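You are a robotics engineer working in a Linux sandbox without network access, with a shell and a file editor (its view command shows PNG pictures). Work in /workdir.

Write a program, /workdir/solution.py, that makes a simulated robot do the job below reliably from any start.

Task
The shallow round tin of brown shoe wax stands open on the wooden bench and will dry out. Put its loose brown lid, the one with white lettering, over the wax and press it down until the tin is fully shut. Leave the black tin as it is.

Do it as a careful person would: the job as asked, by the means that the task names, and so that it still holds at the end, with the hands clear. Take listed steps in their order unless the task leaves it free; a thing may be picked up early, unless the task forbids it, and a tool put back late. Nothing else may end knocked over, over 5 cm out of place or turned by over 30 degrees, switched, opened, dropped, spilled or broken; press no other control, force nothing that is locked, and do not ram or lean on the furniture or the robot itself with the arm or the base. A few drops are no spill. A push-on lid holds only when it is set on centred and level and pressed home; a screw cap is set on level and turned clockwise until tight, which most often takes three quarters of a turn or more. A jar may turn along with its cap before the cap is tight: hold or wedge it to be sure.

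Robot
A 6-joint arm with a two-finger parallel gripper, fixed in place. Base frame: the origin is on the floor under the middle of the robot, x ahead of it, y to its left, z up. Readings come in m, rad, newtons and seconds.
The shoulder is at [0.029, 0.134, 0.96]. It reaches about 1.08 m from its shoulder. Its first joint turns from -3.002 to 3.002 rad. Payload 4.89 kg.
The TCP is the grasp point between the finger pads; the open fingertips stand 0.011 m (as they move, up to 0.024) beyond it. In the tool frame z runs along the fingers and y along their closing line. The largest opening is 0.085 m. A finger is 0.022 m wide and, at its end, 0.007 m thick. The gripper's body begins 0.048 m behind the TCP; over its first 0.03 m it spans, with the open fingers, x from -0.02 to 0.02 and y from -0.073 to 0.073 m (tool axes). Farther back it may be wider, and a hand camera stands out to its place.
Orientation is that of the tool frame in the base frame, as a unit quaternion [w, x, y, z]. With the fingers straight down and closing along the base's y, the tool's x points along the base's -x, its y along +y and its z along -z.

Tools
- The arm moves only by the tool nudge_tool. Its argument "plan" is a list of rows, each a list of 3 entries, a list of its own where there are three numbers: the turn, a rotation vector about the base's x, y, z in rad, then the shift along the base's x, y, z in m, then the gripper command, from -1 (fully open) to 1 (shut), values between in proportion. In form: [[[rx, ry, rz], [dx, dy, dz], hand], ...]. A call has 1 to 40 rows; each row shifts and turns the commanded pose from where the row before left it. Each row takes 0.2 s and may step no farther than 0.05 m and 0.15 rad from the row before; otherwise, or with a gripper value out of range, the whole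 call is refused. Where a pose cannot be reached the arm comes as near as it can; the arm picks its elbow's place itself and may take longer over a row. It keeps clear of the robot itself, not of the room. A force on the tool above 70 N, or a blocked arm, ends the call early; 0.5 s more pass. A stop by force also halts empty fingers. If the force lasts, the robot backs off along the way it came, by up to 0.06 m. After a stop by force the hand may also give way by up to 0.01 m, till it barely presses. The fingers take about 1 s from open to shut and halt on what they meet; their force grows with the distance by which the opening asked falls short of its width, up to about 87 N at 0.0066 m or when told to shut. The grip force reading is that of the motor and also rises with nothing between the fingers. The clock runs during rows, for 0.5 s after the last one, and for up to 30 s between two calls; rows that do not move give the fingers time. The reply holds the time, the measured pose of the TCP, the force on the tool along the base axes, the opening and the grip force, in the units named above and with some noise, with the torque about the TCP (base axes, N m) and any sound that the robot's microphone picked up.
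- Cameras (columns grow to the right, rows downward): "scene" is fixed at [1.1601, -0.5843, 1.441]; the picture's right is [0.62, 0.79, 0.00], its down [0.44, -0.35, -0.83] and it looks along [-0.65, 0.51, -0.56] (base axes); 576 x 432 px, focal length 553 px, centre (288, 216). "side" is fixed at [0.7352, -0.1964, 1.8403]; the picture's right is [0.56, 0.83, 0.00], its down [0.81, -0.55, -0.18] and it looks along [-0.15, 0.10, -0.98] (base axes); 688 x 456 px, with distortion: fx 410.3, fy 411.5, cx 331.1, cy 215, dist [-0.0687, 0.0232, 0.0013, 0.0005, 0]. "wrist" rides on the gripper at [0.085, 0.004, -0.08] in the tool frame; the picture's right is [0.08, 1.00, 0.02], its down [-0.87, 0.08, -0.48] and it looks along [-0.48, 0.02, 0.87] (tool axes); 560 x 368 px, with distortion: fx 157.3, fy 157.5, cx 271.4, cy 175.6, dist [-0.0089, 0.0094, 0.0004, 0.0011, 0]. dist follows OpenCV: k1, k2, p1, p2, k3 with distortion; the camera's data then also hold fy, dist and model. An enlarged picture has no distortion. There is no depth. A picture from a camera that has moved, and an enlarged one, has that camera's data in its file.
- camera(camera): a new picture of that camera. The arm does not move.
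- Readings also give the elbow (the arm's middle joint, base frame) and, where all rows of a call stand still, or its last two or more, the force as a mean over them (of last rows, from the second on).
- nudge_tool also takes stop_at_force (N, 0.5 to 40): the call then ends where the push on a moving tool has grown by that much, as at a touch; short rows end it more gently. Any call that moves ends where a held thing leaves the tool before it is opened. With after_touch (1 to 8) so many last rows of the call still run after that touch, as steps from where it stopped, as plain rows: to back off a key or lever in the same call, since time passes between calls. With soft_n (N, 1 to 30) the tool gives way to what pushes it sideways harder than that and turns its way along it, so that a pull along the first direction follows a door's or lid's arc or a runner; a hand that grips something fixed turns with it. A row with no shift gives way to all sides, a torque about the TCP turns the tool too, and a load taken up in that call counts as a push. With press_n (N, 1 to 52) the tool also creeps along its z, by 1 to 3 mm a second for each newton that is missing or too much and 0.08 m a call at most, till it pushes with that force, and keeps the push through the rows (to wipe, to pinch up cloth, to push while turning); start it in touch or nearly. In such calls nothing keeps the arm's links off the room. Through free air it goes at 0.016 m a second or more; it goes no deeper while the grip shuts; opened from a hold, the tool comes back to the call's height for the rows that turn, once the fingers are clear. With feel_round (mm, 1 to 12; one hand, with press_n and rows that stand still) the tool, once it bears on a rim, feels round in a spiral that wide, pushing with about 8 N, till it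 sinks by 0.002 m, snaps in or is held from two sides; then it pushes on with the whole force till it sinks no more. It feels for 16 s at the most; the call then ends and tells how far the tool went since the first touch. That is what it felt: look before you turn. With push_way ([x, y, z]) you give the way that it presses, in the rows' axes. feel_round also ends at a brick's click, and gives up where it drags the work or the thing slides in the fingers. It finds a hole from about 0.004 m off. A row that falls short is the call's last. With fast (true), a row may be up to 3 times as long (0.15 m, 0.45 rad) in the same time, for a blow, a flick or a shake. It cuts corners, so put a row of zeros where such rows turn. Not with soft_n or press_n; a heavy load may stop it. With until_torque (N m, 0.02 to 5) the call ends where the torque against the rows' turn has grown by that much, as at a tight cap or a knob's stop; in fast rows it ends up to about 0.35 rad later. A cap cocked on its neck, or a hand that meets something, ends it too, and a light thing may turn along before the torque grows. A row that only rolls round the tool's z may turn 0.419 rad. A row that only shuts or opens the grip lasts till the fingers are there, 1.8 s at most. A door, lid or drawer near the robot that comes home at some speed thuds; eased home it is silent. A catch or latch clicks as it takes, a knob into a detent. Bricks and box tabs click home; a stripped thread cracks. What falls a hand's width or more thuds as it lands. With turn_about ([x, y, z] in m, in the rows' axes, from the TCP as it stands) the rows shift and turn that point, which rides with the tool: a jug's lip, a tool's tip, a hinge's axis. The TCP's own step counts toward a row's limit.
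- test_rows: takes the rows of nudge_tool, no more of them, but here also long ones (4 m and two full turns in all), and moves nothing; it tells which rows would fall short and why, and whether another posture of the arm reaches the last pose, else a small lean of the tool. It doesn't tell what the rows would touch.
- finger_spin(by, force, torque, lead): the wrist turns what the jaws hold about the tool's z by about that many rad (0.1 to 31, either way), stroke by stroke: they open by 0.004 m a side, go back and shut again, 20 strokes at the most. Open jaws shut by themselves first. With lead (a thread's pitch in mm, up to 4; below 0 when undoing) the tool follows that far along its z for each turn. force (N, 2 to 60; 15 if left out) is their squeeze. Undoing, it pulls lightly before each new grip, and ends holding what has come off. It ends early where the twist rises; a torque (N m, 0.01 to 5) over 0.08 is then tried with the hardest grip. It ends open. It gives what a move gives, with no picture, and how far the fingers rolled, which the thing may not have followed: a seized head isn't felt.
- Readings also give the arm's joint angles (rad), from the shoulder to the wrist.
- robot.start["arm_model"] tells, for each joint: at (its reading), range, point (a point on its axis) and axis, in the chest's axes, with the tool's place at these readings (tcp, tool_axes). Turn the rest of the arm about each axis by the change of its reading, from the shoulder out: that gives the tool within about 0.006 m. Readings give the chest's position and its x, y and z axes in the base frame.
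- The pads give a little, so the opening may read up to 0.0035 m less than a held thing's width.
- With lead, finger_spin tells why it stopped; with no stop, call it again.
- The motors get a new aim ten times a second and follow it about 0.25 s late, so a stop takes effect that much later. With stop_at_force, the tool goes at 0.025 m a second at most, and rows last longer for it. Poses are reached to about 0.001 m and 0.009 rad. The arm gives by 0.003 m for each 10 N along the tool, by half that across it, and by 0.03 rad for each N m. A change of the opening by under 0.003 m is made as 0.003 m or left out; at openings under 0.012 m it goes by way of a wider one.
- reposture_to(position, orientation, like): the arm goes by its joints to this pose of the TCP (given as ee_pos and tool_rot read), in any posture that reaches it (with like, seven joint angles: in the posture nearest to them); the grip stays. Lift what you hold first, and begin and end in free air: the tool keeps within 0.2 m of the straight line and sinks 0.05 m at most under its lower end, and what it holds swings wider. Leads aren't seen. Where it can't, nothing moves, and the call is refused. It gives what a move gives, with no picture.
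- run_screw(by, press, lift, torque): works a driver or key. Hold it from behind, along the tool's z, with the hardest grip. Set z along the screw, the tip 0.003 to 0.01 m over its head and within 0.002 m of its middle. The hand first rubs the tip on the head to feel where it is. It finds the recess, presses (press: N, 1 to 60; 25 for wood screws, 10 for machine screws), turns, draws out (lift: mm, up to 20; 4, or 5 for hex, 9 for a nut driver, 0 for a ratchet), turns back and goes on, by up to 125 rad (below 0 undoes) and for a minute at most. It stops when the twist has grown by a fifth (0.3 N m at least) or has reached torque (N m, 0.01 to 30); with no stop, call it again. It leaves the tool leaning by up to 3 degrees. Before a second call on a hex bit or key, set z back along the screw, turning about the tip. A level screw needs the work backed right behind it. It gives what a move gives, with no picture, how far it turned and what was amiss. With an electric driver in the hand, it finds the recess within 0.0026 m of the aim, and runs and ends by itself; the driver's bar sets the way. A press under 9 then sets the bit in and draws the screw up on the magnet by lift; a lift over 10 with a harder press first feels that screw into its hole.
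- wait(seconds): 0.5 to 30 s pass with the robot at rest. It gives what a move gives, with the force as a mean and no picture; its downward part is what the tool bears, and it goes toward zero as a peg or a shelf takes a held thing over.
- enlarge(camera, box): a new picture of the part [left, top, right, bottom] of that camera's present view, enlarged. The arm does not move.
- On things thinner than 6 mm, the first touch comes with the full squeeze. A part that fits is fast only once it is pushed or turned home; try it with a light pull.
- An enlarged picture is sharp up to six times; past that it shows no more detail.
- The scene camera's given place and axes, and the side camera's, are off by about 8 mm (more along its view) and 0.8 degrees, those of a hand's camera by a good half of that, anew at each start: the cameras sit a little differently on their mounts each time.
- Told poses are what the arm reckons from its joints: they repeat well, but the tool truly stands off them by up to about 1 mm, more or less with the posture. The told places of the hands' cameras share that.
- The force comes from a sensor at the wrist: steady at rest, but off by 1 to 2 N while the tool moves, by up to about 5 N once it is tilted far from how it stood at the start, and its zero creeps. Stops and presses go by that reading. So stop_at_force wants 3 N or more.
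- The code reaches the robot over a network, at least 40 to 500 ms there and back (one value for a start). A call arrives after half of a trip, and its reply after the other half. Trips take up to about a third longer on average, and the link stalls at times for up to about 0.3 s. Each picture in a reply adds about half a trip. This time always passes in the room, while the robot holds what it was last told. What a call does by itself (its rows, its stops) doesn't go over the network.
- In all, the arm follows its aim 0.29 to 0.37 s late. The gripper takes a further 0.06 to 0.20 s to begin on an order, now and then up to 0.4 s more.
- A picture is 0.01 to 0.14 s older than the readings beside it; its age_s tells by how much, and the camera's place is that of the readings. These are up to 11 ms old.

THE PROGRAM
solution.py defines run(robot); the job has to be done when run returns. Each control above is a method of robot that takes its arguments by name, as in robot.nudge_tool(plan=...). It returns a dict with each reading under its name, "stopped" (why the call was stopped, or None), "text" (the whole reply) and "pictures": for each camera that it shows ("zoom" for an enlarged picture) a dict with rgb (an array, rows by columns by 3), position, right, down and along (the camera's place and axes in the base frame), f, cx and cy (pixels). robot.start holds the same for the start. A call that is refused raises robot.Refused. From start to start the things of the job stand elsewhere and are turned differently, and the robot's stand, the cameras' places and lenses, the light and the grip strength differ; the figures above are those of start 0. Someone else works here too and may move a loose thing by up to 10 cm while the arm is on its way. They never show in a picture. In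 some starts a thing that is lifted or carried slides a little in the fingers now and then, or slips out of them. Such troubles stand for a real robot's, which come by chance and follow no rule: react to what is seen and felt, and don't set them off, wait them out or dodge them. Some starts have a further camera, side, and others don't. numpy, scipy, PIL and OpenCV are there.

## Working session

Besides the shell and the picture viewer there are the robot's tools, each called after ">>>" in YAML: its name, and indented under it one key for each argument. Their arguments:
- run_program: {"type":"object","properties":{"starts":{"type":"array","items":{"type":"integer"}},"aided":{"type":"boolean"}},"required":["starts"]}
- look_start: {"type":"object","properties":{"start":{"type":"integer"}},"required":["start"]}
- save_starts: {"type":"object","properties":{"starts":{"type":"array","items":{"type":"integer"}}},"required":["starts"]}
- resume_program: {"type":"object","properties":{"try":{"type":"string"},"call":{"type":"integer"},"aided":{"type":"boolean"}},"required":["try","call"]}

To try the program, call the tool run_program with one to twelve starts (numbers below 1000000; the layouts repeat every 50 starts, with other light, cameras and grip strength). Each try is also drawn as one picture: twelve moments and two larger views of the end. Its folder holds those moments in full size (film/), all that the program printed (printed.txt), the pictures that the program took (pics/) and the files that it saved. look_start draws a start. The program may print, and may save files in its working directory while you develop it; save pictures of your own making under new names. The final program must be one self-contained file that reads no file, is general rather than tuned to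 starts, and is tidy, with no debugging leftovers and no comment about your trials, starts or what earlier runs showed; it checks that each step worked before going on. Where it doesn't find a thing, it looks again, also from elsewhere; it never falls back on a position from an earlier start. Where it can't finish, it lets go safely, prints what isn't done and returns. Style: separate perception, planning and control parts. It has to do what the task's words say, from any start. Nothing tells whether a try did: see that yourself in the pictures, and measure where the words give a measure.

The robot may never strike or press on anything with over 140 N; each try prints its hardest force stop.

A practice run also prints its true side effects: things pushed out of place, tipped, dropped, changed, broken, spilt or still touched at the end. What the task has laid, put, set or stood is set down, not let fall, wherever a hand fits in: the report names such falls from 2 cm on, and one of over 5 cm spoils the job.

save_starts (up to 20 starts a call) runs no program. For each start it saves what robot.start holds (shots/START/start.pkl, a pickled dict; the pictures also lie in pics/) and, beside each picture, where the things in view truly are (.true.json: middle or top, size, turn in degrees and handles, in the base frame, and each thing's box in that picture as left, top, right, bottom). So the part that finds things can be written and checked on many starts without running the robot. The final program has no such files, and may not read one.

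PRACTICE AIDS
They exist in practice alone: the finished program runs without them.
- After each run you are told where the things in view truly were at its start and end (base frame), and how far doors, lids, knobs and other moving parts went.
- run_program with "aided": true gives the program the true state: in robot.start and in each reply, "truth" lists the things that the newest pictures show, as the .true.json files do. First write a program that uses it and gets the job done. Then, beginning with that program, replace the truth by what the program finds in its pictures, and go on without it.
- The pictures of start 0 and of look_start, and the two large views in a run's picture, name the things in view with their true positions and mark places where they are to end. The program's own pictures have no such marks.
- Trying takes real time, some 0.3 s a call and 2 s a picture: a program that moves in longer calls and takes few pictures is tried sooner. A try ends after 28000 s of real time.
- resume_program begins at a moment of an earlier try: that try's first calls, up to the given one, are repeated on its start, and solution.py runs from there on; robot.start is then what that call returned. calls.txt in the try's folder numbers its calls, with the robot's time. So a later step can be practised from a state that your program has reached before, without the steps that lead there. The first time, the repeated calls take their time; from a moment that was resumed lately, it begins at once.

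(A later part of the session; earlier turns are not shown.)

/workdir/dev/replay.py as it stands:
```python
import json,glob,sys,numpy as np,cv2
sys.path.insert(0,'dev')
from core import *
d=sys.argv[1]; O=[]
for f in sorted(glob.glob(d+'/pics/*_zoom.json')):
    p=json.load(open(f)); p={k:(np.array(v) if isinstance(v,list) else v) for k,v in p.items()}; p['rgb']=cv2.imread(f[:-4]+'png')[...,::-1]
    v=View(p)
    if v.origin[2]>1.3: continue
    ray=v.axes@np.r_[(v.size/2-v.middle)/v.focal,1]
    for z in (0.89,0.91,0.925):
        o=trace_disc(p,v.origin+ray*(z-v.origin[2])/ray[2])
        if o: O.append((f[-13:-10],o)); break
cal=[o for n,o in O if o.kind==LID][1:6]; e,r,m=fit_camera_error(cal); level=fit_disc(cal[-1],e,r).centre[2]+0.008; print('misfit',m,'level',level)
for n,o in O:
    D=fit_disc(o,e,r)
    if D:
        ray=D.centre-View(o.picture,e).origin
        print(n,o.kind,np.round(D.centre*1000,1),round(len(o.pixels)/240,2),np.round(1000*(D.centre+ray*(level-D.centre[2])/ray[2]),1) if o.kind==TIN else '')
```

>>> run_program:
  starts: [522,572,548,527,514,524,505,549,515,528,503,536]

```text
start 522: the program ran to its end; ended at 79 s after 71 calls; force stops 0; side effects: none; picture: runs/062_start522/film.png
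truly, at the start (base frame, m): shoe wax tin middle [0.751, 0.439, 0.888], turned 44.0 degrees; wax tin lid middle [0.654, 0.336, 0.884], turned -45.0 degrees
truly, at the end (base frame, m): shoe wax tin middle [0.751, 0.44, 0.888], turned 44.0 degrees; wax tin lid middle [0.751, 0.44, 0.9], turned 10.0 degrees; flannel middle [0.918, 0.485, 0.883], its own corners [[0.775, 0.5, 0.883], [0.898, 0.346, 0.883], [1.053, 0.469, 0.884], [0.93, 0.623, 0.883]], 100% lying open; checked napkin middle [0.716, 0.753, 0.88], its own corners [[0.532, 0.745, 0.88], [0.723, 0.569, 0.881], [0.9, 0.76, 0.88], [0.708, 0.936, 0.88]], 100% lying open; wax tin lid middle [0.446, 0.614, 0.9], turned -46.0 degrees; shoe wax tin middle [0.446, 0.614, 0.888], turned -46.0 degrees; dosing cup middle [1.007, 0.664, 0.911], turned -82.0 degrees; scrubbing brush middle [1.052, 0.237, 0.9], turned -58.0 degrees; soap cube middle [1.142, 0.292, 0.913], turned 36.0 degrees
The brown tin is shut.

start 572: the program ran to its end; ended at 83 s after 74 calls; force stops 0; side effects: none; picture: runs/062_start572/film.png
truly, at the start (base frame, m): shoe wax tin middle [0.751, 0.439, 0.888], turned 44.0 degrees; wax tin lid middle [0.654, 0.336, 0.884], turned -45.0 degrees
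truly, at the end (base frame, m): shoe wax tin middle [0.752, 0.439, 0.888], turned 44.0 degrees; wax tin lid middle [0.752, 0.439, 0.9], turned 7.0 degrees; flannel middle [0.918, 0.485, 0.883], its own corners [[0.775, 0.5, 0.883], [0.898, 0.346, 0.883], [1.054, 0.469, 0.884], [0.93, 0.623, 0.883]], 100% lying open; checked napkin middle [0.716, 0.752, 0.88], its own corners [[0.532, 0.745, 0.88], [0.724, 0.569, 0.881], [0.9, 0.76, 0.88], [0.709, 0.936, 0.88]], 100% lying open; wax tin lid middle [0.446, 0.614, 0.9], turned -46.0 degrees; shoe wax tin middle [0.446, 0.614, 0.888], turned -46.0 degrees; dosing cup middle [1.008, 0.664, 0.911], turned -82.0 degrees; sponge middle [1.081, 0.55, 0.896]; scrubbing brush middle [1.052, 0.237, 0.9], turned -58.0 degrees; soap cube middle [1.142, 0.292, 0.913], turned 36.0 degrees; drum cleaning tablet middle [0.986, 0.791, 0.894], turned -55.0 degrees
The brown tin is shut.

start 548: the program ran to its end; ended at 94 s after 70 calls; force stops 0; side effects: none; picture: runs/062_start548/film.png
truly, at the start (base frame, m): shoe wax tin middle [0.708, -0.514, 0.88], turned -60.0 degrees
truly, at the end (base frame, m): shoe wax tin middle [0.709, -0.514, 0.88], turned -60.0 degrees; wax tin lid middle [0.709, -0.514, 0.892], turned -64.0 degrees; wax tin lid middle [0.801, -0.338, 0.892], turned -96.0 degrees; shoe wax tin middle [0.801, -0.338, 0.88], turned -96.0 degrees; checked napkin middle [1.073, -0.509, 0.872], its own corners [[0.951, -0.371, 0.872], [0.936, -0.631, 0.873], [1.195, -0.646, 0.872], [1.211, -0.387, 0.872]], 100% lying open
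The brown tin is shut.

start 527: the program ran to its end; ended at 93 s after 68 calls; force stops 0; side effects: none; picture: runs/062_start527/film.png
truly, at the start (base frame, m): shoe wax tin middle [0.787, -0.041, 0.886], turned -108.0 degrees; wax tin lid middle [0.855, 0.128, 0.898], turned -84.0 degrees; shoe wax tin middle [0.855, 0.128, 0.886], turned -84.0 degrees
truly, at the end (base frame, m): shoe wax tin middle [0.786, -0.04, 0.886], turned -108.0 degrees; wax tin lid middle [0.786, -0.04, 0.898], turned -58.0 degrees; wax tin lid middle [0.855, 0.128, 0.898], turned -84.0 degrees; shoe wax tin middle [0.855, 0.128, 0.886], turned -84.0 degrees; tea towel middle [1.113, 0.162, 0.879], its own corners [[0.969, 0.338, 0.884], [1.007, -0.013, 0.882], [1.237, -0.007, 0.882], [1.2, 0.346, 0.879]], 100% lying open; checked napkin middle [1.18, -0.199, 0.878], its own corners [[1.031, -0.091, 0.878], [1.071, -0.347, 0.879], [1.328, -0.308, 0.878], [1.288, -0.051, 0.878]], 100% lying open
The brown tin is shut.

start 514: the program ran to its end; ended at 79 s after 71 calls; force stops 0; side effects: none; picture: runs/062_start514/film.png
truly, at the start (base frame, m): shoe wax tin middle [0.95, -0.358, 0.892], turned -165.0 degrees
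truly, at the end (base frame, m): shoe wax tin middle [0.951, -0.358, 0.892], turned -165.0 degrees; wax tin lid middle [0.951, -0.358, 0.904], turned -77.0 degrees; checked napkin middle [1.167, -0.384, 0.885], its own corners [[1.037, -0.254, 0.885], [1.038, -0.514, 0.885], [1.298, -0.513, 0.885], [1.297, -0.253, 0.885]], 100% lying open; wax tin lid middle [0.895, -0.03, 0.904], turned -93.0 degrees; shoe wax tin middle [0.895, -0.03, 0.892], turned -93.0 degrees; flannel middle [1.108, -0.713, 0.887], its own corners [[1.022, -0.598, 0.887], [0.993, -0.793, 0.887], [1.189, -0.824, 0.888], [1.218, -0.629, 0.887]], 100% lying open; tea towel middle [1.156, -0.016, 0.885], its own corners [[1.04, 0.18, 0.89], [1.025, -0.174, 0.888], [1.253, -0.202, 0.888], [1.27, 0.152, 0.885]], 100% lying open
The brown tin is shut.

start 524: the program ran to its end; ended at 96 s after 69 calls; force stops 0; side effects: none; picture: runs/062_start524/film.png
truly, at the start (base frame, m): shoe wax tin middle [0.86, -0.244, 0.894], turned 66.0 degrees
truly, at the end (base frame, m): shoe wax tin middle [0.86, -0.244, 0.894], turned 66.0 degrees; wax tin lid middle [0.86, -0.244, 0.906], turned -90.0 degrees; wax tin lid middle [0.836, -0.036, 0.906], turned -91.0 degrees; shoe wax tin middle [0.836, -0.036, 0.894], turned -91.0 degrees; checked napkin middle [1.123, -0.372, 0.886], its own corners [[0.988, -0.247, 0.886], [0.999, -0.507, 0.886], [1.259, -0.496, 0.886], [1.247, -0.236, 0.886]], 100% lying open; tea towel middle [1.096, -0.005, 0.887], its own corners [[0.973, 0.186, 0.891], [0.972, -0.168, 0.889], [1.201, -0.187, 0.889], [1.203, 0.168, 0.886]], 100% lying open
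The brown tin is shut.

start 505: the program ran to its end; ended at 107 s after 72 calls; force stops 0; side effects: none; picture: runs/062_start505/film.png
truly, at the start (base frame, m): shoe wax tin middle [0.839, -0.271, 0.886], turned 9.0 degrees; wax tin lid middle [0.839, -0.132, 0.898], turned -86.0 degrees
truly, at the end (base frame, m): shoe wax tin middle [0.839, -0.271, 0.886], turned 9.0 degrees; wax tin lid middle [0.839, -0.271, 0.898], turned -82.0 degrees; wax tin lid middle [0.839, -0.132, 0.898], turned -86.0 degrees; shoe wax tin middle [0.839, -0.132, 0.886], turned -86.0 degrees; checked napkin middle [1.138, -0.259, 0.878], its own corners [[0.993, -0.145, 0.878], [1.024, -0.403, 0.878], [1.282, -0.373, 0.878], [1.252, -0.114, 0.878]], 100% lying open
The brown tin is shut.

start 549: the program ran to its end; ended at 90 s after 67 calls; force stops 0; side effects: none; picture: runs/062_start549/film.png
truly, at the start (base frame, m): shoe wax tin middle [0.91, -0.494, 0.879], turned 41.0 degrees
truly, at the end (base frame, m): shoe wax tin middle [0.911, -0.495, 0.879], turned 41.0 degrees; wax tin lid middle [0.911, -0.495, 0.891], turned -97.0 degrees; flannel middle [1.119, -0.638, 0.874], its own corners [[1.024, -0.53, 0.874], [1.011, -0.727, 0.874], [1.209, -0.741, 0.875], [1.222, -0.545, 0.874]], 100% lying open; checked napkin middle [1.151, -0.304, 0.871], its own corners [[1.011, -0.186, 0.871], [1.033, -0.445, 0.871], [1.292, -0.423, 0.871], [1.27, -0.164, 0.871]], 100% lying open; wax tin lid middle [0.854, -0.094, 0.891], turned -88.0 degrees; shoe wax tin middle [0.854, -0.094, 0.879], turned -88.0 degrees; dosing cup middle [1.292, -0.526, 0.902], turned -111.0 degrees; scrubbing brush middle [1.043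, -0.868, 0.891], turned -109.0 degrees
The brown tin is shut.

start 515: the program ran to its end; ended at 94 s after 67 calls; force stops 0; side effects: none; picture: runs/062_start515/film.png
truly, at the start (base frame, m): shoe wax tin middle [1.0, -0.187, 0.893], turned 69.0 degrees
truly, at the end (base frame, m): shoe wax tin middle [1.0, -0.187, 0.893], turned 69.0 degrees; wax tin lid middle [1.0, -0.187, 0.905], turned -96.0 degrees; wax tin lid middle [0.957, -0.01, 0.905], turned -84.0 degrees; shoe wax tin middle [0.957, -0.01, 0.893], turned -84.0 degrees; checked napkin middle [1.231, -0.251, 0.885], its own corners [[1.081, -0.144, 0.885], [1.124, -0.401, 0.885], [1.38, -0.358, 0.885], [1.338, -0.102, 0.885]], 100% lying open; tea towel middle [1.16, 0.11, 0.886], its own corners [[1.014, 0.284, 0.891], [1.057, -0.067, 0.889], [1.286, -0.058, 0.889], [1.245, 0.294, 0.886]], 100% lying open; clothes peg jaw middle [1.327, 0.03, 0.896], turned to -0.0 degrees (shut 0.0, open 19.0); clothes peg middle [1.336, 0.034, 0.896], turned -83.0 degrees
truly, parts that move: clothes peg jaw turns from 0 (shut) to 19 (open) degrees: -0 at the start, -0 to -0 on the way, -0 at the end; clothes peg jaw turns from 0 (shut) to 19 (open) degrees: -0 at the start, -0 to -0 on the way, -0 at the end; clothes peg jaw turns from 0 (shut) to 19 (open) degrees: -0 at the start, -0 to -0 on the way, -0 at the end; clothes peg jaw turns from 0 (shut) to 19 (open) degrees: -0 at the start, -0 to -0 on the way, -0 at the end; clothes peg jaw turns from 0 (shut) to 19 (open) degrees: -0 at the start, -0 to -0 on the way, -0 at the end
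The brown tin is shut.

start 528: the program ran to its end; ended at 80 s after 71 calls; force stops 0; side effects: none; picture: runs/062_start528/film.png
truly, at the start (base frame, m): shoe wax tin middle [0.85, -0.561, 0.879], turned -38.0 degrees; wax tin lid middle [0.8, -0.27, 0.891], turned -95.0 degrees
truly, at the end (base frame, m): shoe wax tin middle [0.85, -0.56, 0.879], turned -38.0 degrees; wax tin lid middle [0.85, -0.56, 0.891], turned -95.0 degrees; wax tin lid middle [0.8, -0.27, 0.891], turned -95.0 degrees; shoe wax tin middle [0.8, -0.27, 0.879], turned -95.0 degrees; checked napkin middle [1.076, -0.438, 0.871], its own corners [[0.951, -0.304, 0.871], [0.941, -0.563, 0.871], [1.201, -0.573, 0.871], [1.211, -0.313, 0.871]], 100% lying open; flannel middle [1.004, -0.765, 0.874], its own corners [[0.922, -0.647, 0.874], [0.885, -0.841, 0.874], [1.08, -0.879, 0.875], [1.117, -0.685, 0.874]], 100% lying open
The brown tin is shut.

start 503: the program ran to its end; ended at 87 s after 66 calls; force stops 0; side effects: none; picture: runs/062_start503/film.png
truly, at the start (base frame, m): shoe wax tin middle [0.822, -0.039, 0.879], turned 153.0 degrees; wax tin lid middle [0.838, 0.151, 0.891], turned -87.0 degrees; shoe wax tin middle [0.838, 0.151, 0.879], turned -87.0 degrees
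truly, at the end (base frame, m): shoe wax tin middle [0.885, -0.053, 0.879], turned 154.0 degrees; wax tin lid middle [0.885, -0.053, 0.891], turned -74.0 degrees; wax tin lid middle [0.838, 0.151, 0.891], turned -87.0 degrees; shoe wax tin middle [0.838, 0.151, 0.879], turned -87.0 degrees; tea towel middle [1.102, 0.091, 0.872], its own corners [[0.967, 0.274, 0.877], [0.989, -0.079, 0.875], [1.218, -0.084, 0.874], [1.198, 0.27, 0.872]], 100% lying open; checked napkin middle [1.152, -0.273, 0.871], its own corners [[1.009, -0.158, 0.871], [1.036, -0.416, 0.871], [1.295, -0.389, 0.871], [1.267, -0.13, 0.871]], 100% lying open
truly, parts that move: clothes peg jaw turns from 0 (shut) to 19 (open) degrees: -0 at the start, -0 to -0 on the way, -0 at the end
The brown tin is shut.

start 536: the program ran to its end; ended at 80 s after 71 calls; force stops 0; side effects: none; picture: runs/062_start536/film.png
truly, at the start (base frame, m): shoe wax tin middle [0.781, -0.495, 0.891], turned 26.0 degrees; wax tin lid middle [0.869, -0.306, 0.903], turned -95.0 degrees; shoe wax tin middle [0.869, -0.306, 0.891], turned -95.0 degrees
truly, at the end (base frame, m): shoe wax tin middle [0.78, -0.495, 0.891], turned 25.0 degrees; wax tin lid middle [0.78, -0.495, 0.903], turned -74.0 degrees; wax tin lid middle [0.869, -0.306, 0.903], turned -95.0 degrees; shoe wax tin middle [0.869, -0.306, 0.891], turned -95.0 degrees; checked napkin middle [1.146, -0.461, 0.883], its own corners [[1.021, -0.327, 0.883], [1.012, -0.586, 0.883], [1.272, -0.595, 0.883], [1.281, -0.335, 0.883]], 100% lying open; flannel middle [1.076, -0.788, 0.886], its own corners [[0.993, -0.67, 0.886], [0.957, -0.864, 0.886], [1.152, -0.901, 0.887], [1.188, -0.708, 0.886]], 100% lying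 open
The brown tin is shut.
```

View /workdir/runs/062_start503/film.png

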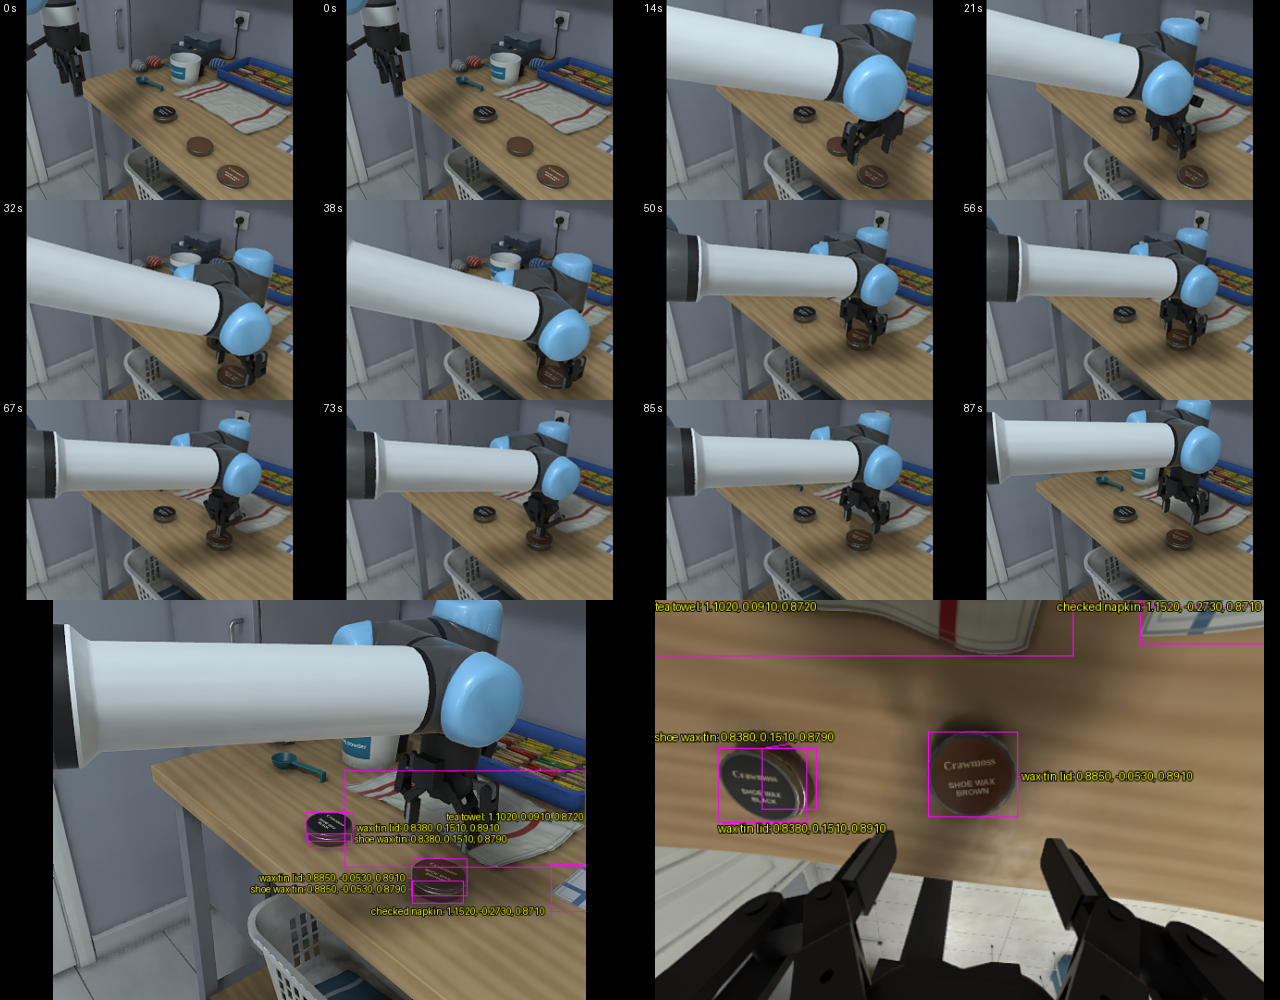

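>>> run_program:
  starts: [513,516,518,520,521,530,531,534,537,539,541,543]

```text
start 513: the program ran to its end; ended at 83 s after 73 calls; force stops 0; side effects: none; picture: runs/063_start513/film.png
truly, at the start (base frame, m): shoe wax tin middle [0.926, -0.306, 0.88], turned -66.0 degrees
truly, at the end (base frame, m): shoe wax tin middle [0.926, -0.305, 0.88], turned -66.0 degrees; wax tin lid middle [0.926, -0.305, 0.893], turned -71.0 degrees; wax tin lid middle [0.858, -0.06, 0.893], turned -89.0 degrees; shoe wax tin middle [0.858, -0.06, 0.88], turned -89.0 degrees; checked napkin middle [1.156, -0.354, 0.873], its own corners [[1.016, -0.234, 0.873], [1.037, -0.494, 0.873], [1.296, -0.473, 0.873], [1.276, -0.214, 0.873]], 100% lying open; tea towel middle [1.117, 0.012, 0.873], its own corners [[0.987, 0.198, 0.878], [0.999, -0.155, 0.876], [1.228, -0.166, 0.876], [1.218, 0.188, 0.873]], 100% lying open
truly, parts that move: clothes peg jaw turns from 0 (shut) to 19 (open) degrees: -0 at the start, -0 to -0 on the way, -0 at the end
The brown tin is shut.

start 516: the program ran to its end; ended at 96 s after 66 calls; force stops 0; side effects: none; picture: runs/063_start516/film.png
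truly, at the start (base frame, m): shoe wax tin middle [0.809, -0.153, 0.89], turned 124.0 degrees; wax tin lid middle [0.822, -0.047, 0.903], turned -88.0 degrees; shoe wax tin middle [0.822, -0.047, 0.89], turned -88.0 degrees; wax tin lid middle [0.777, -0.407, 0.886], turned -80.0 degrees
truly, at the end (base frame, m): shoe wax tin middle [0.809, -0.153, 0.89], turned 124.0 degrees; wax tin lid middle [0.809, -0.153, 0.903], turned -62.0 degrees; wax tin lid middle [0.822, -0.047, 0.903], turned -88.0 degrees; shoe wax tin middle [0.822, -0.047, 0.89], turned -88.0 degrees; checked napkin middle [1.118, -0.276, 0.883], its own corners [[0.978, -0.157, 0.883], [0.998, -0.416, 0.883], [1.258, -0.396, 0.883], [1.237, -0.136, 0.883]], 100% lying open; tea towel middle [1.078, 0.089, 0.884], its own corners [[0.948, 0.276, 0.888], [0.96, -0.078, 0.886], [1.189, -0.089, 0.886], [1.179, 0.266, 0.883]], 100% lying open
The brown tin is shut.

start 518: the program ran to its end; ended at 86 s after 69 calls; force stops 0; side effects: none; picture: runs/063_start518/film.png
truly, at the start (base frame, m): shoe wax tin middle [0.92, -0.106, 0.889], turned -64.0 degrees; wax tin lid middle [0.842, -0.285, 0.885], turned -86.0 degrees; wax tin lid middle [0.896, 0.053, 0.901], turned -91.0 degrees; shoe wax tin middle [0.896, 0.053, 0.889], turned -91.0 degrees
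truly, at the end (base frame, m): shoe wax tin middle [0.92, -0.105, 0.889], turned -64.0 degrees; wax tin lid middle [0.92, -0.105, 0.901], turned -76.0 degrees; wax tin lid middle [0.896, 0.053, 0.901], turned -91.0 degrees; shoe wax tin middle [0.896, 0.053, 0.889], turned -91.0 degrees; tea towel middle [1.155, 0.02, 0.882], its own corners [[1.033, 0.211, 0.886], [1.031, -0.143, 0.884], [1.259, -0.162, 0.884], [1.263, 0.192, 0.881]], 100% lying open; checked napkin middle [1.18, -0.347, 0.881], its own corners [[1.045, -0.222, 0.881], [1.056, -0.482, 0.881], [1.315, -0.472, 0.881], [1.305, -0.212, 0.881]], 100% lying open; powder scoop middle [1.026, 0.298, 0.892], turned -58.0 degrees
The brown tin is shut.

start 520: the program ran to its end; ended at 77 s after 71 calls; force stops 0; side effects: none; picture: runs/063_start520/film.png
truly, at the start (base frame, m): shoe wax tin middle [0.941, -0.275, 0.882], turned 33.0 degrees; wax tin lid middle [0.823, -0.248, 0.878], turned -89.0 degrees; wax tin lid middle [0.833, 0.079, 0.894], turned -85.0 degrees; shoe wax tin middle [0.833, 0.079, 0.882], turned -85.0 degrees
truly, at the end (base frame, m): shoe wax tin middle [0.94, -0.275, 0.882], turned 33.0 degrees; wax tin lid middle [0.94, -0.275, 0.894], turned -64.0 degrees; checked napkin middle [1.15, -0.21, 0.874], its own corners [[1.003, -0.099, 0.874], [1.039, -0.357, 0.874], [1.297, -0.32, 0.874], [1.26, -0.063, 0.874]], 100% lying open; flannel middle [1.137, -0.545, 0.877], its own corners [[1.035, -0.443, 0.877], [1.033, -0.64, 0.877], [1.232, -0.643, 0.878], [1.233, -0.446, 0.876]], 100% lying open; wax tin lid middle [0.833, 0.079, 0.894], turned -85.0 degrees; shoe wax tin middle [0.833, 0.079, 0.882], turned -85.0 degrees
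The brown tin is shut.

start 521: the program ran to its end; ended at 81 s after 69 calls; force stops 0; side effects: none; picture: runs/063_start521/film.png
truly, at the start (base frame, m): shoe wax tin middle [0.888, -0.14, 0.89], turned 135.0 degrees; wax tin lid middle [0.768, -0.25, 0.886], turned -106.0 degrees; wax tin lid middle [0.841, 0.068, 0.902], turned -92.0 degrees; shoe wax tin middle [0.841, 0.068, 0.89], turned -92.0 degrees
truly, at the end (base frame, m): shoe wax tin middle [0.888, -0.139, 0.89], turned 135.0 degrees; wax tin lid middle [0.888, -0.139, 0.902], turned -96.0 degrees; wax tin lid middle [0.841, 0.068, 0.902], turned -92.0 degrees; shoe wax tin middle [0.841, 0.068, 0.89], turned -92.0 degrees; tea towel middle [1.1, 0.028, 0.883], its own corners [[0.981, 0.222, 0.888], [0.972, -0.131, 0.886], [1.2, -0.156, 0.886], [1.211, 0.198, 0.883]], 100% lying open; checked napkin middle [1.117, -0.339, 0.883], its own corners [[0.985, -0.211, 0.883], [0.989, -0.471, 0.883], [1.249, -0.467, 0.883], [1.245, -0.207, 0.883]], 100% lying open; clothes peg jaw middle [1.253, -0.074, 0.893], turned to -0.0 degrees (shut 0.0, open 19.0); clothes peg middle [1.263, -0.072, 0.893], turned -91.0 degrees; clothes peg jaw middle [1.256, 0.004, 0.893], turned to -0.0 degrees (shut 0.0, open 19.0); clothes peg middle [1.278, -0.073, 0.893], turned 90.0 degrees; clothes peg middle [1.265, 0.007, 0.893], turned -91.0 degrees; clothes peg jaw middle [1.287, -0.07, 0.893], turned to -0.0 degrees (shut 0.0, open 19.0); clothes peg jaw middle [1.28, 0.004, 0.893], turned to -0.0 degrees (shut 0.0, open 19.0); clothes peg middle [1.303, -0.074, 0.893], turned 89.0 degrees
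truly, parts that move: clothes peg jaw turns from 0 (shut) to 19 (open) degrees: -0 at the start, -0 to -0 on the way, -0 at the end; clothes peg jaw turns from 0 (shut) to 19 (open) degrees: -0 at the start, -0 to -0 on the way, -0 at the end; clothes peg jaw turns from 0 (shut) to 19 (open) degrees: -0 at the start, -0 to -0 on the way, -0 at the end; clothes peg jaw turns from 0 (shut) to 19 (open) degrees: -0 at the start, -0 to -0 on the way, -0 at the end; clothes peg jaw turns from 0 (shut) to 19 (open) degrees: -0 at the start, -0 to -0 on the way, -0 at the end
The brown tin is shut.

start 530: the program ran to its end; ended at 73 s after 67 calls; force stops 0; side effects: none; picture: runs/063_start530/film.png
truly, at the start (base frame, m): shoe wax tin middle [0.854, -0.006, 0.888], turned 59.0 degrees; wax tin lid middle [0.833, 0.215, 0.901], turned -83.0 degrees
truly, at the end (base frame, m): shoe wax tin middle [0.853, -0.006, 0.888], turned 59.0 degrees; wax tin lid middle [0.853, -0.006, 0.901], turned -89.0 degrees; wax tin lid middle [0.833, 0.215, 0.901], turned -83.0 degrees; shoe wax tin middle [0.833, 0.215, 0.888], turned -83.0 degrees; tea towel middle [1.102, 0.155, 0.882], its own corners [[0.955, 0.329, 0.886], [0.999, -0.022, 0.884], [1.228, -0.012, 0.884], [1.186, 0.34, 0.881]], 100% lying open; checked napkin middle [1.174, -0.205, 0.881], its own corners [[1.024, -0.099, 0.881], [1.068, -0.355, 0.881], [1.324, -0.312, 0.881], [1.28, -0.055, 0.881]], 100% lying open
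The brown tin is shut.

start 531: the program ran to its end; ended at 101 s after 71 calls; force stops 0; side effects: none; picture: runs/063_start531/film.png
truly, at the start (base frame, m): shoe wax tin middle [0.941, -0.113, 0.884], turned -94.0 degrees; wax tin lid middle [0.891, 0.106, 0.896], turned -86.0 degrees
truly, at the end (base frame, m): shoe wax tin middle [0.941, -0.113, 0.884], turned -94.0 degrees; wax tin lid middle [0.941, -0.113, 0.896], turned -84.0 degrees; wax tin lid middle [0.891, 0.106, 0.896], turned -86.0 degrees; shoe wax tin middle [0.891, 0.106, 0.884], turned -86.0 degrees; checked napkin middle [1.205, -0.244, 0.876], its own corners [[1.061, -0.13, 0.876], [1.092, -0.388, 0.876], [1.35, -0.358, 0.876], [1.319, -0.099, 0.876]], 100% lying open; tea towel middle [1.151, 0.12, 0.877], its own corners [[1.014, 0.301, 0.882], [1.04, -0.052, 0.88], [1.27, -0.054, 0.88], [1.245, 0.3, 0.877]], 100% lying open; clothes peg jaw middle [1.315, 0.033, 0.887], turned to -0.0 degrees (shut 0.0, open 19.0); clothes peg middle [1.324, 0.036, 0.887], turned -85.0 degrees
truly, parts that move: clothes peg jaw turns from 0 (shut) to 19 (open) degrees: -0 at the start, -0 to -0 on the way, -0 at the end; clothes peg jaw turns from 0 (shut) to 19 (open) degrees: -0 at the start, -0 to -0 on the way, -0 at the end; clothes peg jaw turns from 0 (shut) to 19 (open) degrees: -0 at the start, -0 to -0 on the way, -0 at the end; clothes peg jaw turns from 0 (shut) to 19 (open) degrees: -0 at the start, -0 to -0 on the way, -0 at the end
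The brown tin is shut.

start 534: the program ran to its end; ended at 91 s after 71 calls; force stops 0; side effects: none; picture: runs/063_start534/film.png
truly, at the start (base frame, m): shoe wax tin middle [0.919, -0.147, 0.882], turned 158.0 degrees
truly, at the end (base frame, m): shoe wax tin middle [0.919, -0.147, 0.882], turned 158.0 degrees; wax tin lid middle [0.919, -0.147, 0.894], turned -65.0 degrees; wax tin lid middle [0.91, -0.019, 0.894], turned -92.0 degrees; shoe wax tin middle [0.91, -0.019, 0.882], turned -92.0 degrees; tea towel middle [1.17, -0.016, 0.875], its own corners [[1.051, 0.177, 0.88], [1.043, -0.176, 0.878], [1.272, -0.2, 0.878], [1.281, 0.155, 0.875]], 100% lying open; checked napkin middle [1.19, -0.383, 0.874], its own corners [[1.057, -0.256, 0.874], [1.063, -0.516, 0.874], [1.323, -0.51, 0.874], [1.317, -0.25, 0.874]], 100% lying open; clothes peg jaw middle [1.325, -0.118, 0.885], turned to -0.0 degrees (shut 0.0, open 19.0); clothes peg middle [1.334, -0.116, 0.885], turned -91.0 degrees; clothes peg jaw middle [1.327, -0.039, 0.885], turned to -0.0 degrees (shut 0.0, open 19.0)
truly, parts that move: clothes peg jaw turns from 0 (shut) to 19 (open) degrees: -0 at the start, -0 to -0 on the way, -0 at the end; clothes peg jaw turns from 0 (shut) to 19 (open) degrees: -0 at the start, -0 to -0 on the way, -0 at the end; clothes peg jaw turns from 0 (shut) to 19 (open) degrees: -0 at the start, -0 to -0 on the way, -0 at the end; clothes peg jaw turns from 0 (shut) to 19 (open) degrees: -0 at the start, -0 to -0 on the way, -0 at the end
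The brown tin is shut.

start 537: the program ran to its end; ended at 80 s after 70 calls; force stops 0; side effects: none; picture: runs/063_start537/film.png
truly, at the start (base frame, m): shoe wax tin middle [0.915, -0.272, 0.889], turned 150.0 degrees; wax tin lid middle [0.867, -0.121, 0.901], turned -97.0 degrees; shoe wax tin middle [0.867, -0.121, 0.889], turned -97.0 degrees; wax tin lid middle [0.786, -0.445, 0.885], turned -110.0 degrees
truly, at the end (base frame, m): shoe wax tin middle [0.915, -0.271, 0.889], turned 150.0 degrees; wax tin lid middle [0.915, -0.271, 0.901], turned -96.0 degrees; wax tin lid middle [0.867, -0.121, 0.901], turned -97.0 degrees; shoe wax tin middle [0.867, -0.121, 0.889], turned -97.0 degrees; tea towel middle [1.131, -0.099, 0.882], its own corners [[1.029, 0.104, 0.887], [0.991, -0.248, 0.885], [1.216, -0.291, 0.885], [1.256, 0.062, 0.882]], 100% lying open; checked napkin middle [1.119, -0.466, 0.882], its own corners [[0.997, -0.328, 0.882], [0.981, -0.588, 0.882], [1.24, -0.604, 0.882], [1.257, -0.345, 0.882]], 100% lying open; clothes peg middle [1.325, -0.217, 0.892], turned 84.0 degrees
truly, parts that move: clothes peg jaw turns from 0 (shut) to 19 (open) degrees: -0 at the start, -0 to -0 on the way, -0 at the end; clothes peg jaw turns from 0 (shut) to 19 (open) degrees: -0 at the start, -0 to -0 on the way, -0 at the end; clothes peg jaw turns from 0 (shut) to 19 (open) degrees: -0 at the start, -0 to -0 on the way, -0 at the end; clothes peg jaw turns from 0 (shut) to 19 (open) degrees: -0 at the start, -0 to -0 on the way, -0 at the end
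The brown tin is shut.

start 539: the program ran to its end; ended at 85 s after 73 calls; force stops 0; side effects: none; picture: runs/063_start539/film.png
truly, at the start (base frame, m): shoe wax tin middle [0.882, -0.242, 0.885], turned 96.0 degrees; wax tin lid middle [0.879, -0.03, 0.897], turned -92.0 degrees
truly, at the end (base frame, m): shoe wax tin middle [0.882, -0.241, 0.885], turned 96.0 degrees; wax tin lid middle [0.882, -0.241, 0.897], turned -96.0 degrees; wax tin lid middle [0.879, -0.03, 0.897], turned -92.0 degrees; shoe wax tin middle [0.879, -0.03, 0.885], turned -92.0 degrees; checked napkin middle [1.159, -0.367, 0.877], its own corners [[1.026, -0.24, 0.877], [1.032, -0.5, 0.878], [1.292, -0.494, 0.877], [1.286, -0.234, 0.877]], 100% lying open; tea towel middle [1.14, 0.0, 0.878], its own corners [[1.02, 0.193, 0.883], [1.013, -0.16, 0.881], [1.241, -0.184, 0.881], [1.25, 0.171, 0.878]], 100% lying open
truly, parts that move: clothes peg jaw turns from 0 (shut) to 19 (open) degrees: -0 at the start, -0 to -0 on the way, -0 at the end
The brown tin is shut.

start 541: the program ran to its end; ended at 83 s after 68 calls; force stops 0; side effects: none; picture: runs/063_start541/film.png
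truly, at the start (base frame, m): shoe wax tin middle [0.867, -0.299, 0.883], turned 76.0 degrees; wax tin lid middle [0.832, -0.069, 0.896], turned -85.0 degrees; shoe wax tin middle [0.832, -0.069, 0.883], turned -85.0 degrees
truly, at the end (base frame, m): shoe wax tin middle [0.866, -0.299, 0.883], turned 76.0 degrees; wax tin lid middle [0.866, -0.299, 0.896], turned -77.0 degrees; wax tin lid middle [0.832, -0.069, 0.896], turned -85.0 degrees; shoe wax tin middle [0.832, -0.069, 0.883], turned -85.0 degrees; checked napkin middle [1.137, -0.236, 0.876], its own corners [[0.991, -0.125, 0.876], [1.026, -0.383, 0.876], [1.284, -0.347, 0.876], [1.248, -0.089, 0.876]], 100% lying open; flannel middle [1.123, -0.571, 0.879], its own corners [[1.022, -0.469, 0.879], [1.02, -0.666, 0.878], [1.218, -0.669, 0.879], [1.22, -0.472, 0.878]], 100% lying open
The brown tin is shut.

start 543: the program ran to its end; ended at 98 s after 78 calls; force stops 0; side effects: none; picture: runs/063_start543/film.png
truly, at the start (base frame, m): shoe wax tin middle [0.853, -0.168, 0.879], turned 68.0 degrees; wax tin lid middle [0.92, 0.0, 0.891], turned -87.0 degrees; shoe wax tin middle [0.92, 0.0, 0.879], turned -87.0 degrees
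truly, at the end (base frame, m): shoe wax tin middle [0.852, -0.167, 0.879], turned 68.0 degrees; wax tin lid middle [0.852, -0.167, 0.891], turned -75.0 degrees; wax tin lid middle [0.92, 0.0, 0.891], turned -87.0 degrees; shoe wax tin middle [0.92, 0.0, 0.879], turned -87.0 degrees; tea towel middle [1.179, 0.039, 0.872], its own corners [[1.044, 0.223, 0.877], [1.065, -0.131, 0.875], [1.294, -0.136, 0.875], [1.275, 0.218, 0.872]], 100% lying open; checked napkin middle [1.227, -0.325, 0.871], its own corners [[1.084, -0.209, 0.871], [1.111, -0.468, 0.872], [1.37, -0.441, 0.871], [1.343, -0.183, 0.871]], 100% lying open
The brown tin is shut.
```

```bash
cd /workdir && sed -n 1,40p runs/062_start503/calls.txt | cut -c1-140; ls runs/062_start503/pics | head -50; python3 - <<'EOF'
import json,glob
for f in sorted(glob.glob('runs/062_start503/pics/*.json'))[:22]:
    j=json.load(open(f)); print(f[-18:], [round(v,3) for v in j['position']])
EOF
python3 dev/replay.py runs/062_start503 2>&1 | cut -c1-160 | head -30; echo; python3 dev/replay.py runs/063_start543 2>&1 | cut -c1-160 | head -40
```

```text
1 0.2 s camera
2 1.2 s enlarge
3 1.9 s enlarge
4 2.4 s enlarge
5 6.0 s nudge_tool
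6 6.3 s camera
7 6.8 s enlarge
8 7.4 s enlarge
9 9.2 s nudge_tool
10 9.5 s enlarge
11 13.7 s nudge_tool
12 14.0 s enlarge
13 18.2 s nudge_tool
14 18.5 s enlarge
15 20.7 s nudge_tool
16 20.9 s enlarge
17 23.5 s nudge_tool
18 23.8 s enlarge
19 26.4 s nudge_tool
20 26.7 s enlarge
21 27.2 s camera
22 27.8 s enlarge
23 28.4 s enlarge
24 30.1 s nudge_tool
25 30.4 s enlarge
26 32.0 s nudge_tool
27 34.4 s nudge_tool
28 35.7 s nudge_tool
29 37.8 s nudge_tool
30 39.5 s nudge_tool
31 39.8 s enlarge
32 41.7 s nudge_tool
33 42.0 s enlarge
34 42.5 s enlarge
35 44.7 s nudge_tool
36 45.0 s enlarge
37 46.9 s nudge_tool
38 48.2 s nudge_tool
39 49.3 s nudge_tool
40 50.5 s nudge_tool
000_scene.json
000_scene.png
000_side.json
000_side.png
000_wrist.json
000_wrist.png
001_scene.json
001_scene.png
002_zoom.json
002_zoom.png
003_zoom.json
003_zoom.png
004_zoom.json
004_zoom.png
007_wrist.json
007_wrist.png
008_zoom.json
008_zoom.png
009_zoom.json
009_zoom.png
011_zoom.json
011_zoom.png
014_zoom.json
014_zoom.png
016_zoom.json
016_zoom.png
019_zoom.json
019_zoom.png
021_zoom.json
021_zoom.png
024_zoom.json
024_zoom.png
025_wrist.json
025_wrist.png
026_zoom.json
026_zoom.png
027_zoom.json
027_zoom.png
029_zoom.json
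029_zoom.png
037_zoom.json
037_zoom.png
039_zoom.json
039_zoom.png
040_zoom.json
040_zoom.png
043_zoom.json
043_zoom.png
055_zoom.json
055_zoom.png
ics/000_scene.json [0.363, -0.482, 1.369]
pics/000_side.json [0.92, 0.102, 1.664]
ics/000_wrist.json [0.464, 0.14, 1.152]
ics/001_scene.json [0.363, -0.482, 1.369]
pics/002_zoom.json [0.363, -0.482, 1.369]
pics/003_zoom.json [0.363, -0.482, 1.369]
pics/004_zoom.json [0.363, -0.482, 1.369]
ics/007_wrist.json [0.744, -0.16, 1.107]
pics/008_zoom.json [0.744, -0.16, 1.107]
pics/009_zoom.json [0.744, -0.16, 1.107]
pics/011_zoom.json [0.739, -0.155, 1.068]
pics/014_zoom.json [0.772, -0.107, 1.057]
pics/016_zoom.json [0.862, -0.239, 1.087]
pics/019_zoom.json [0.85, -0.109, 1.028]
pics/021_zoom.json [0.772, -0.167, 1.043]
pics/024_zoom.json [0.874, -0.169, 1.036]
ics/025_wrist.json [0.874, -0.169, 1.037]
pics/026_zoom.json [0.874, -0.169, 1.037]
pics/027_zoom.json [0.874, -0.169, 1.037]
pics/029_zoom.json [0.889, -0.169, 0.994]
pics/037_zoom.json [0.889, -0.17, 0.991]
pics/039_zoom.json [0.904, -0.128, 0.993]
misfit 0.10842735604453846 level 0.8871441519525892
008 lid [ 810.9 -170.   879.1] 1.0 
009 tin [821.1 -38.4 887.3] 1.0 [821.1 -38.3 887.1]
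011 lid [ 810.9 -169.9  878.9] 1.0 
014 lid [ 810.8 -170.   879.2] 1.0 
016 lid [ 810.9 -169.9  878.8] 1.0 
019 lid [ 811. -170.  879.] 1.0 
021 lid [ 810.9 -170.   879.1] 1.0 
024 lid [ 810.7 -170.   878.9] 0.95 
026 tin [884.4 -52.3 886. ] 1.0 [884.3 -53.2 887.1]
027 lid [ 810.8 -170.   878.8] 0.97 
029 lid [ 810.7 -170.   879.2] 1.0 
037 lid [ 810.7 -170.   906.9] 0.98 
039 tin [884.2 -52.3 886.2] 1.0 [884.3 -53.  887.1]
040 lid [ 827.8 -140.7  907. ] 0.97 
043 lid [884.1 -52.2 908.3] 1.0 
055 lid [884.  -52.5 896.4] 1.0 
060 lid [884.1 -52.5 896.3] 1.0 
080 lid [884.2 -52.5 895. ] 1.0 

misfit 0.11822439739774443 level 0.8875145014175474
007 lid [ 887.8 -352.7  879.1] 1.0 
008 tin [ 851.5 -167.8  888.5] 0.68 [ 851.8 -167.1  887.5]
010 lid [ 888.1 -352.8  879.3] 1.0 
013 lid [ 888.  -353.   879.3] 1.0 
015 lid [ 888.1 -352.8  879.3] 1.0 
018 lid [ 888.2 -352.9  879.6] 1.0 
020 lid [ 888.  -352.9  879.5] 1.0 
023 lid [ 887.6 -352.8  879.4] 1.0 
025 lid [ 887.6 -352.8  879.4] 1.0 
026 tin [ 851.2 -166.8  886. ] 1.0 [ 852.1 -168.9  887.5]
028 lid [ 887.6 -352.7  879.1] 1.0 
036 lid [ 888.6 -351.9  907.7] 1.0 
038 tin [ 851.  -167.2  886.4] 1.0 [ 851.9 -168.2  887.5]
039 lid [ 867.3 -270.4  907.6] 0.94 
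042 lid [ 852.  -166.9  908.1] 1.0 
056 lid [ 852.1 -167.   896.7] 1.0 
069 lid [ 851.2 -167.4  896.8] 1.0 
074 lid [ 851.3 -167.6  896.5] 0.93 
094 lid [ 851.3 -167.1  895.5] 0.95 
```

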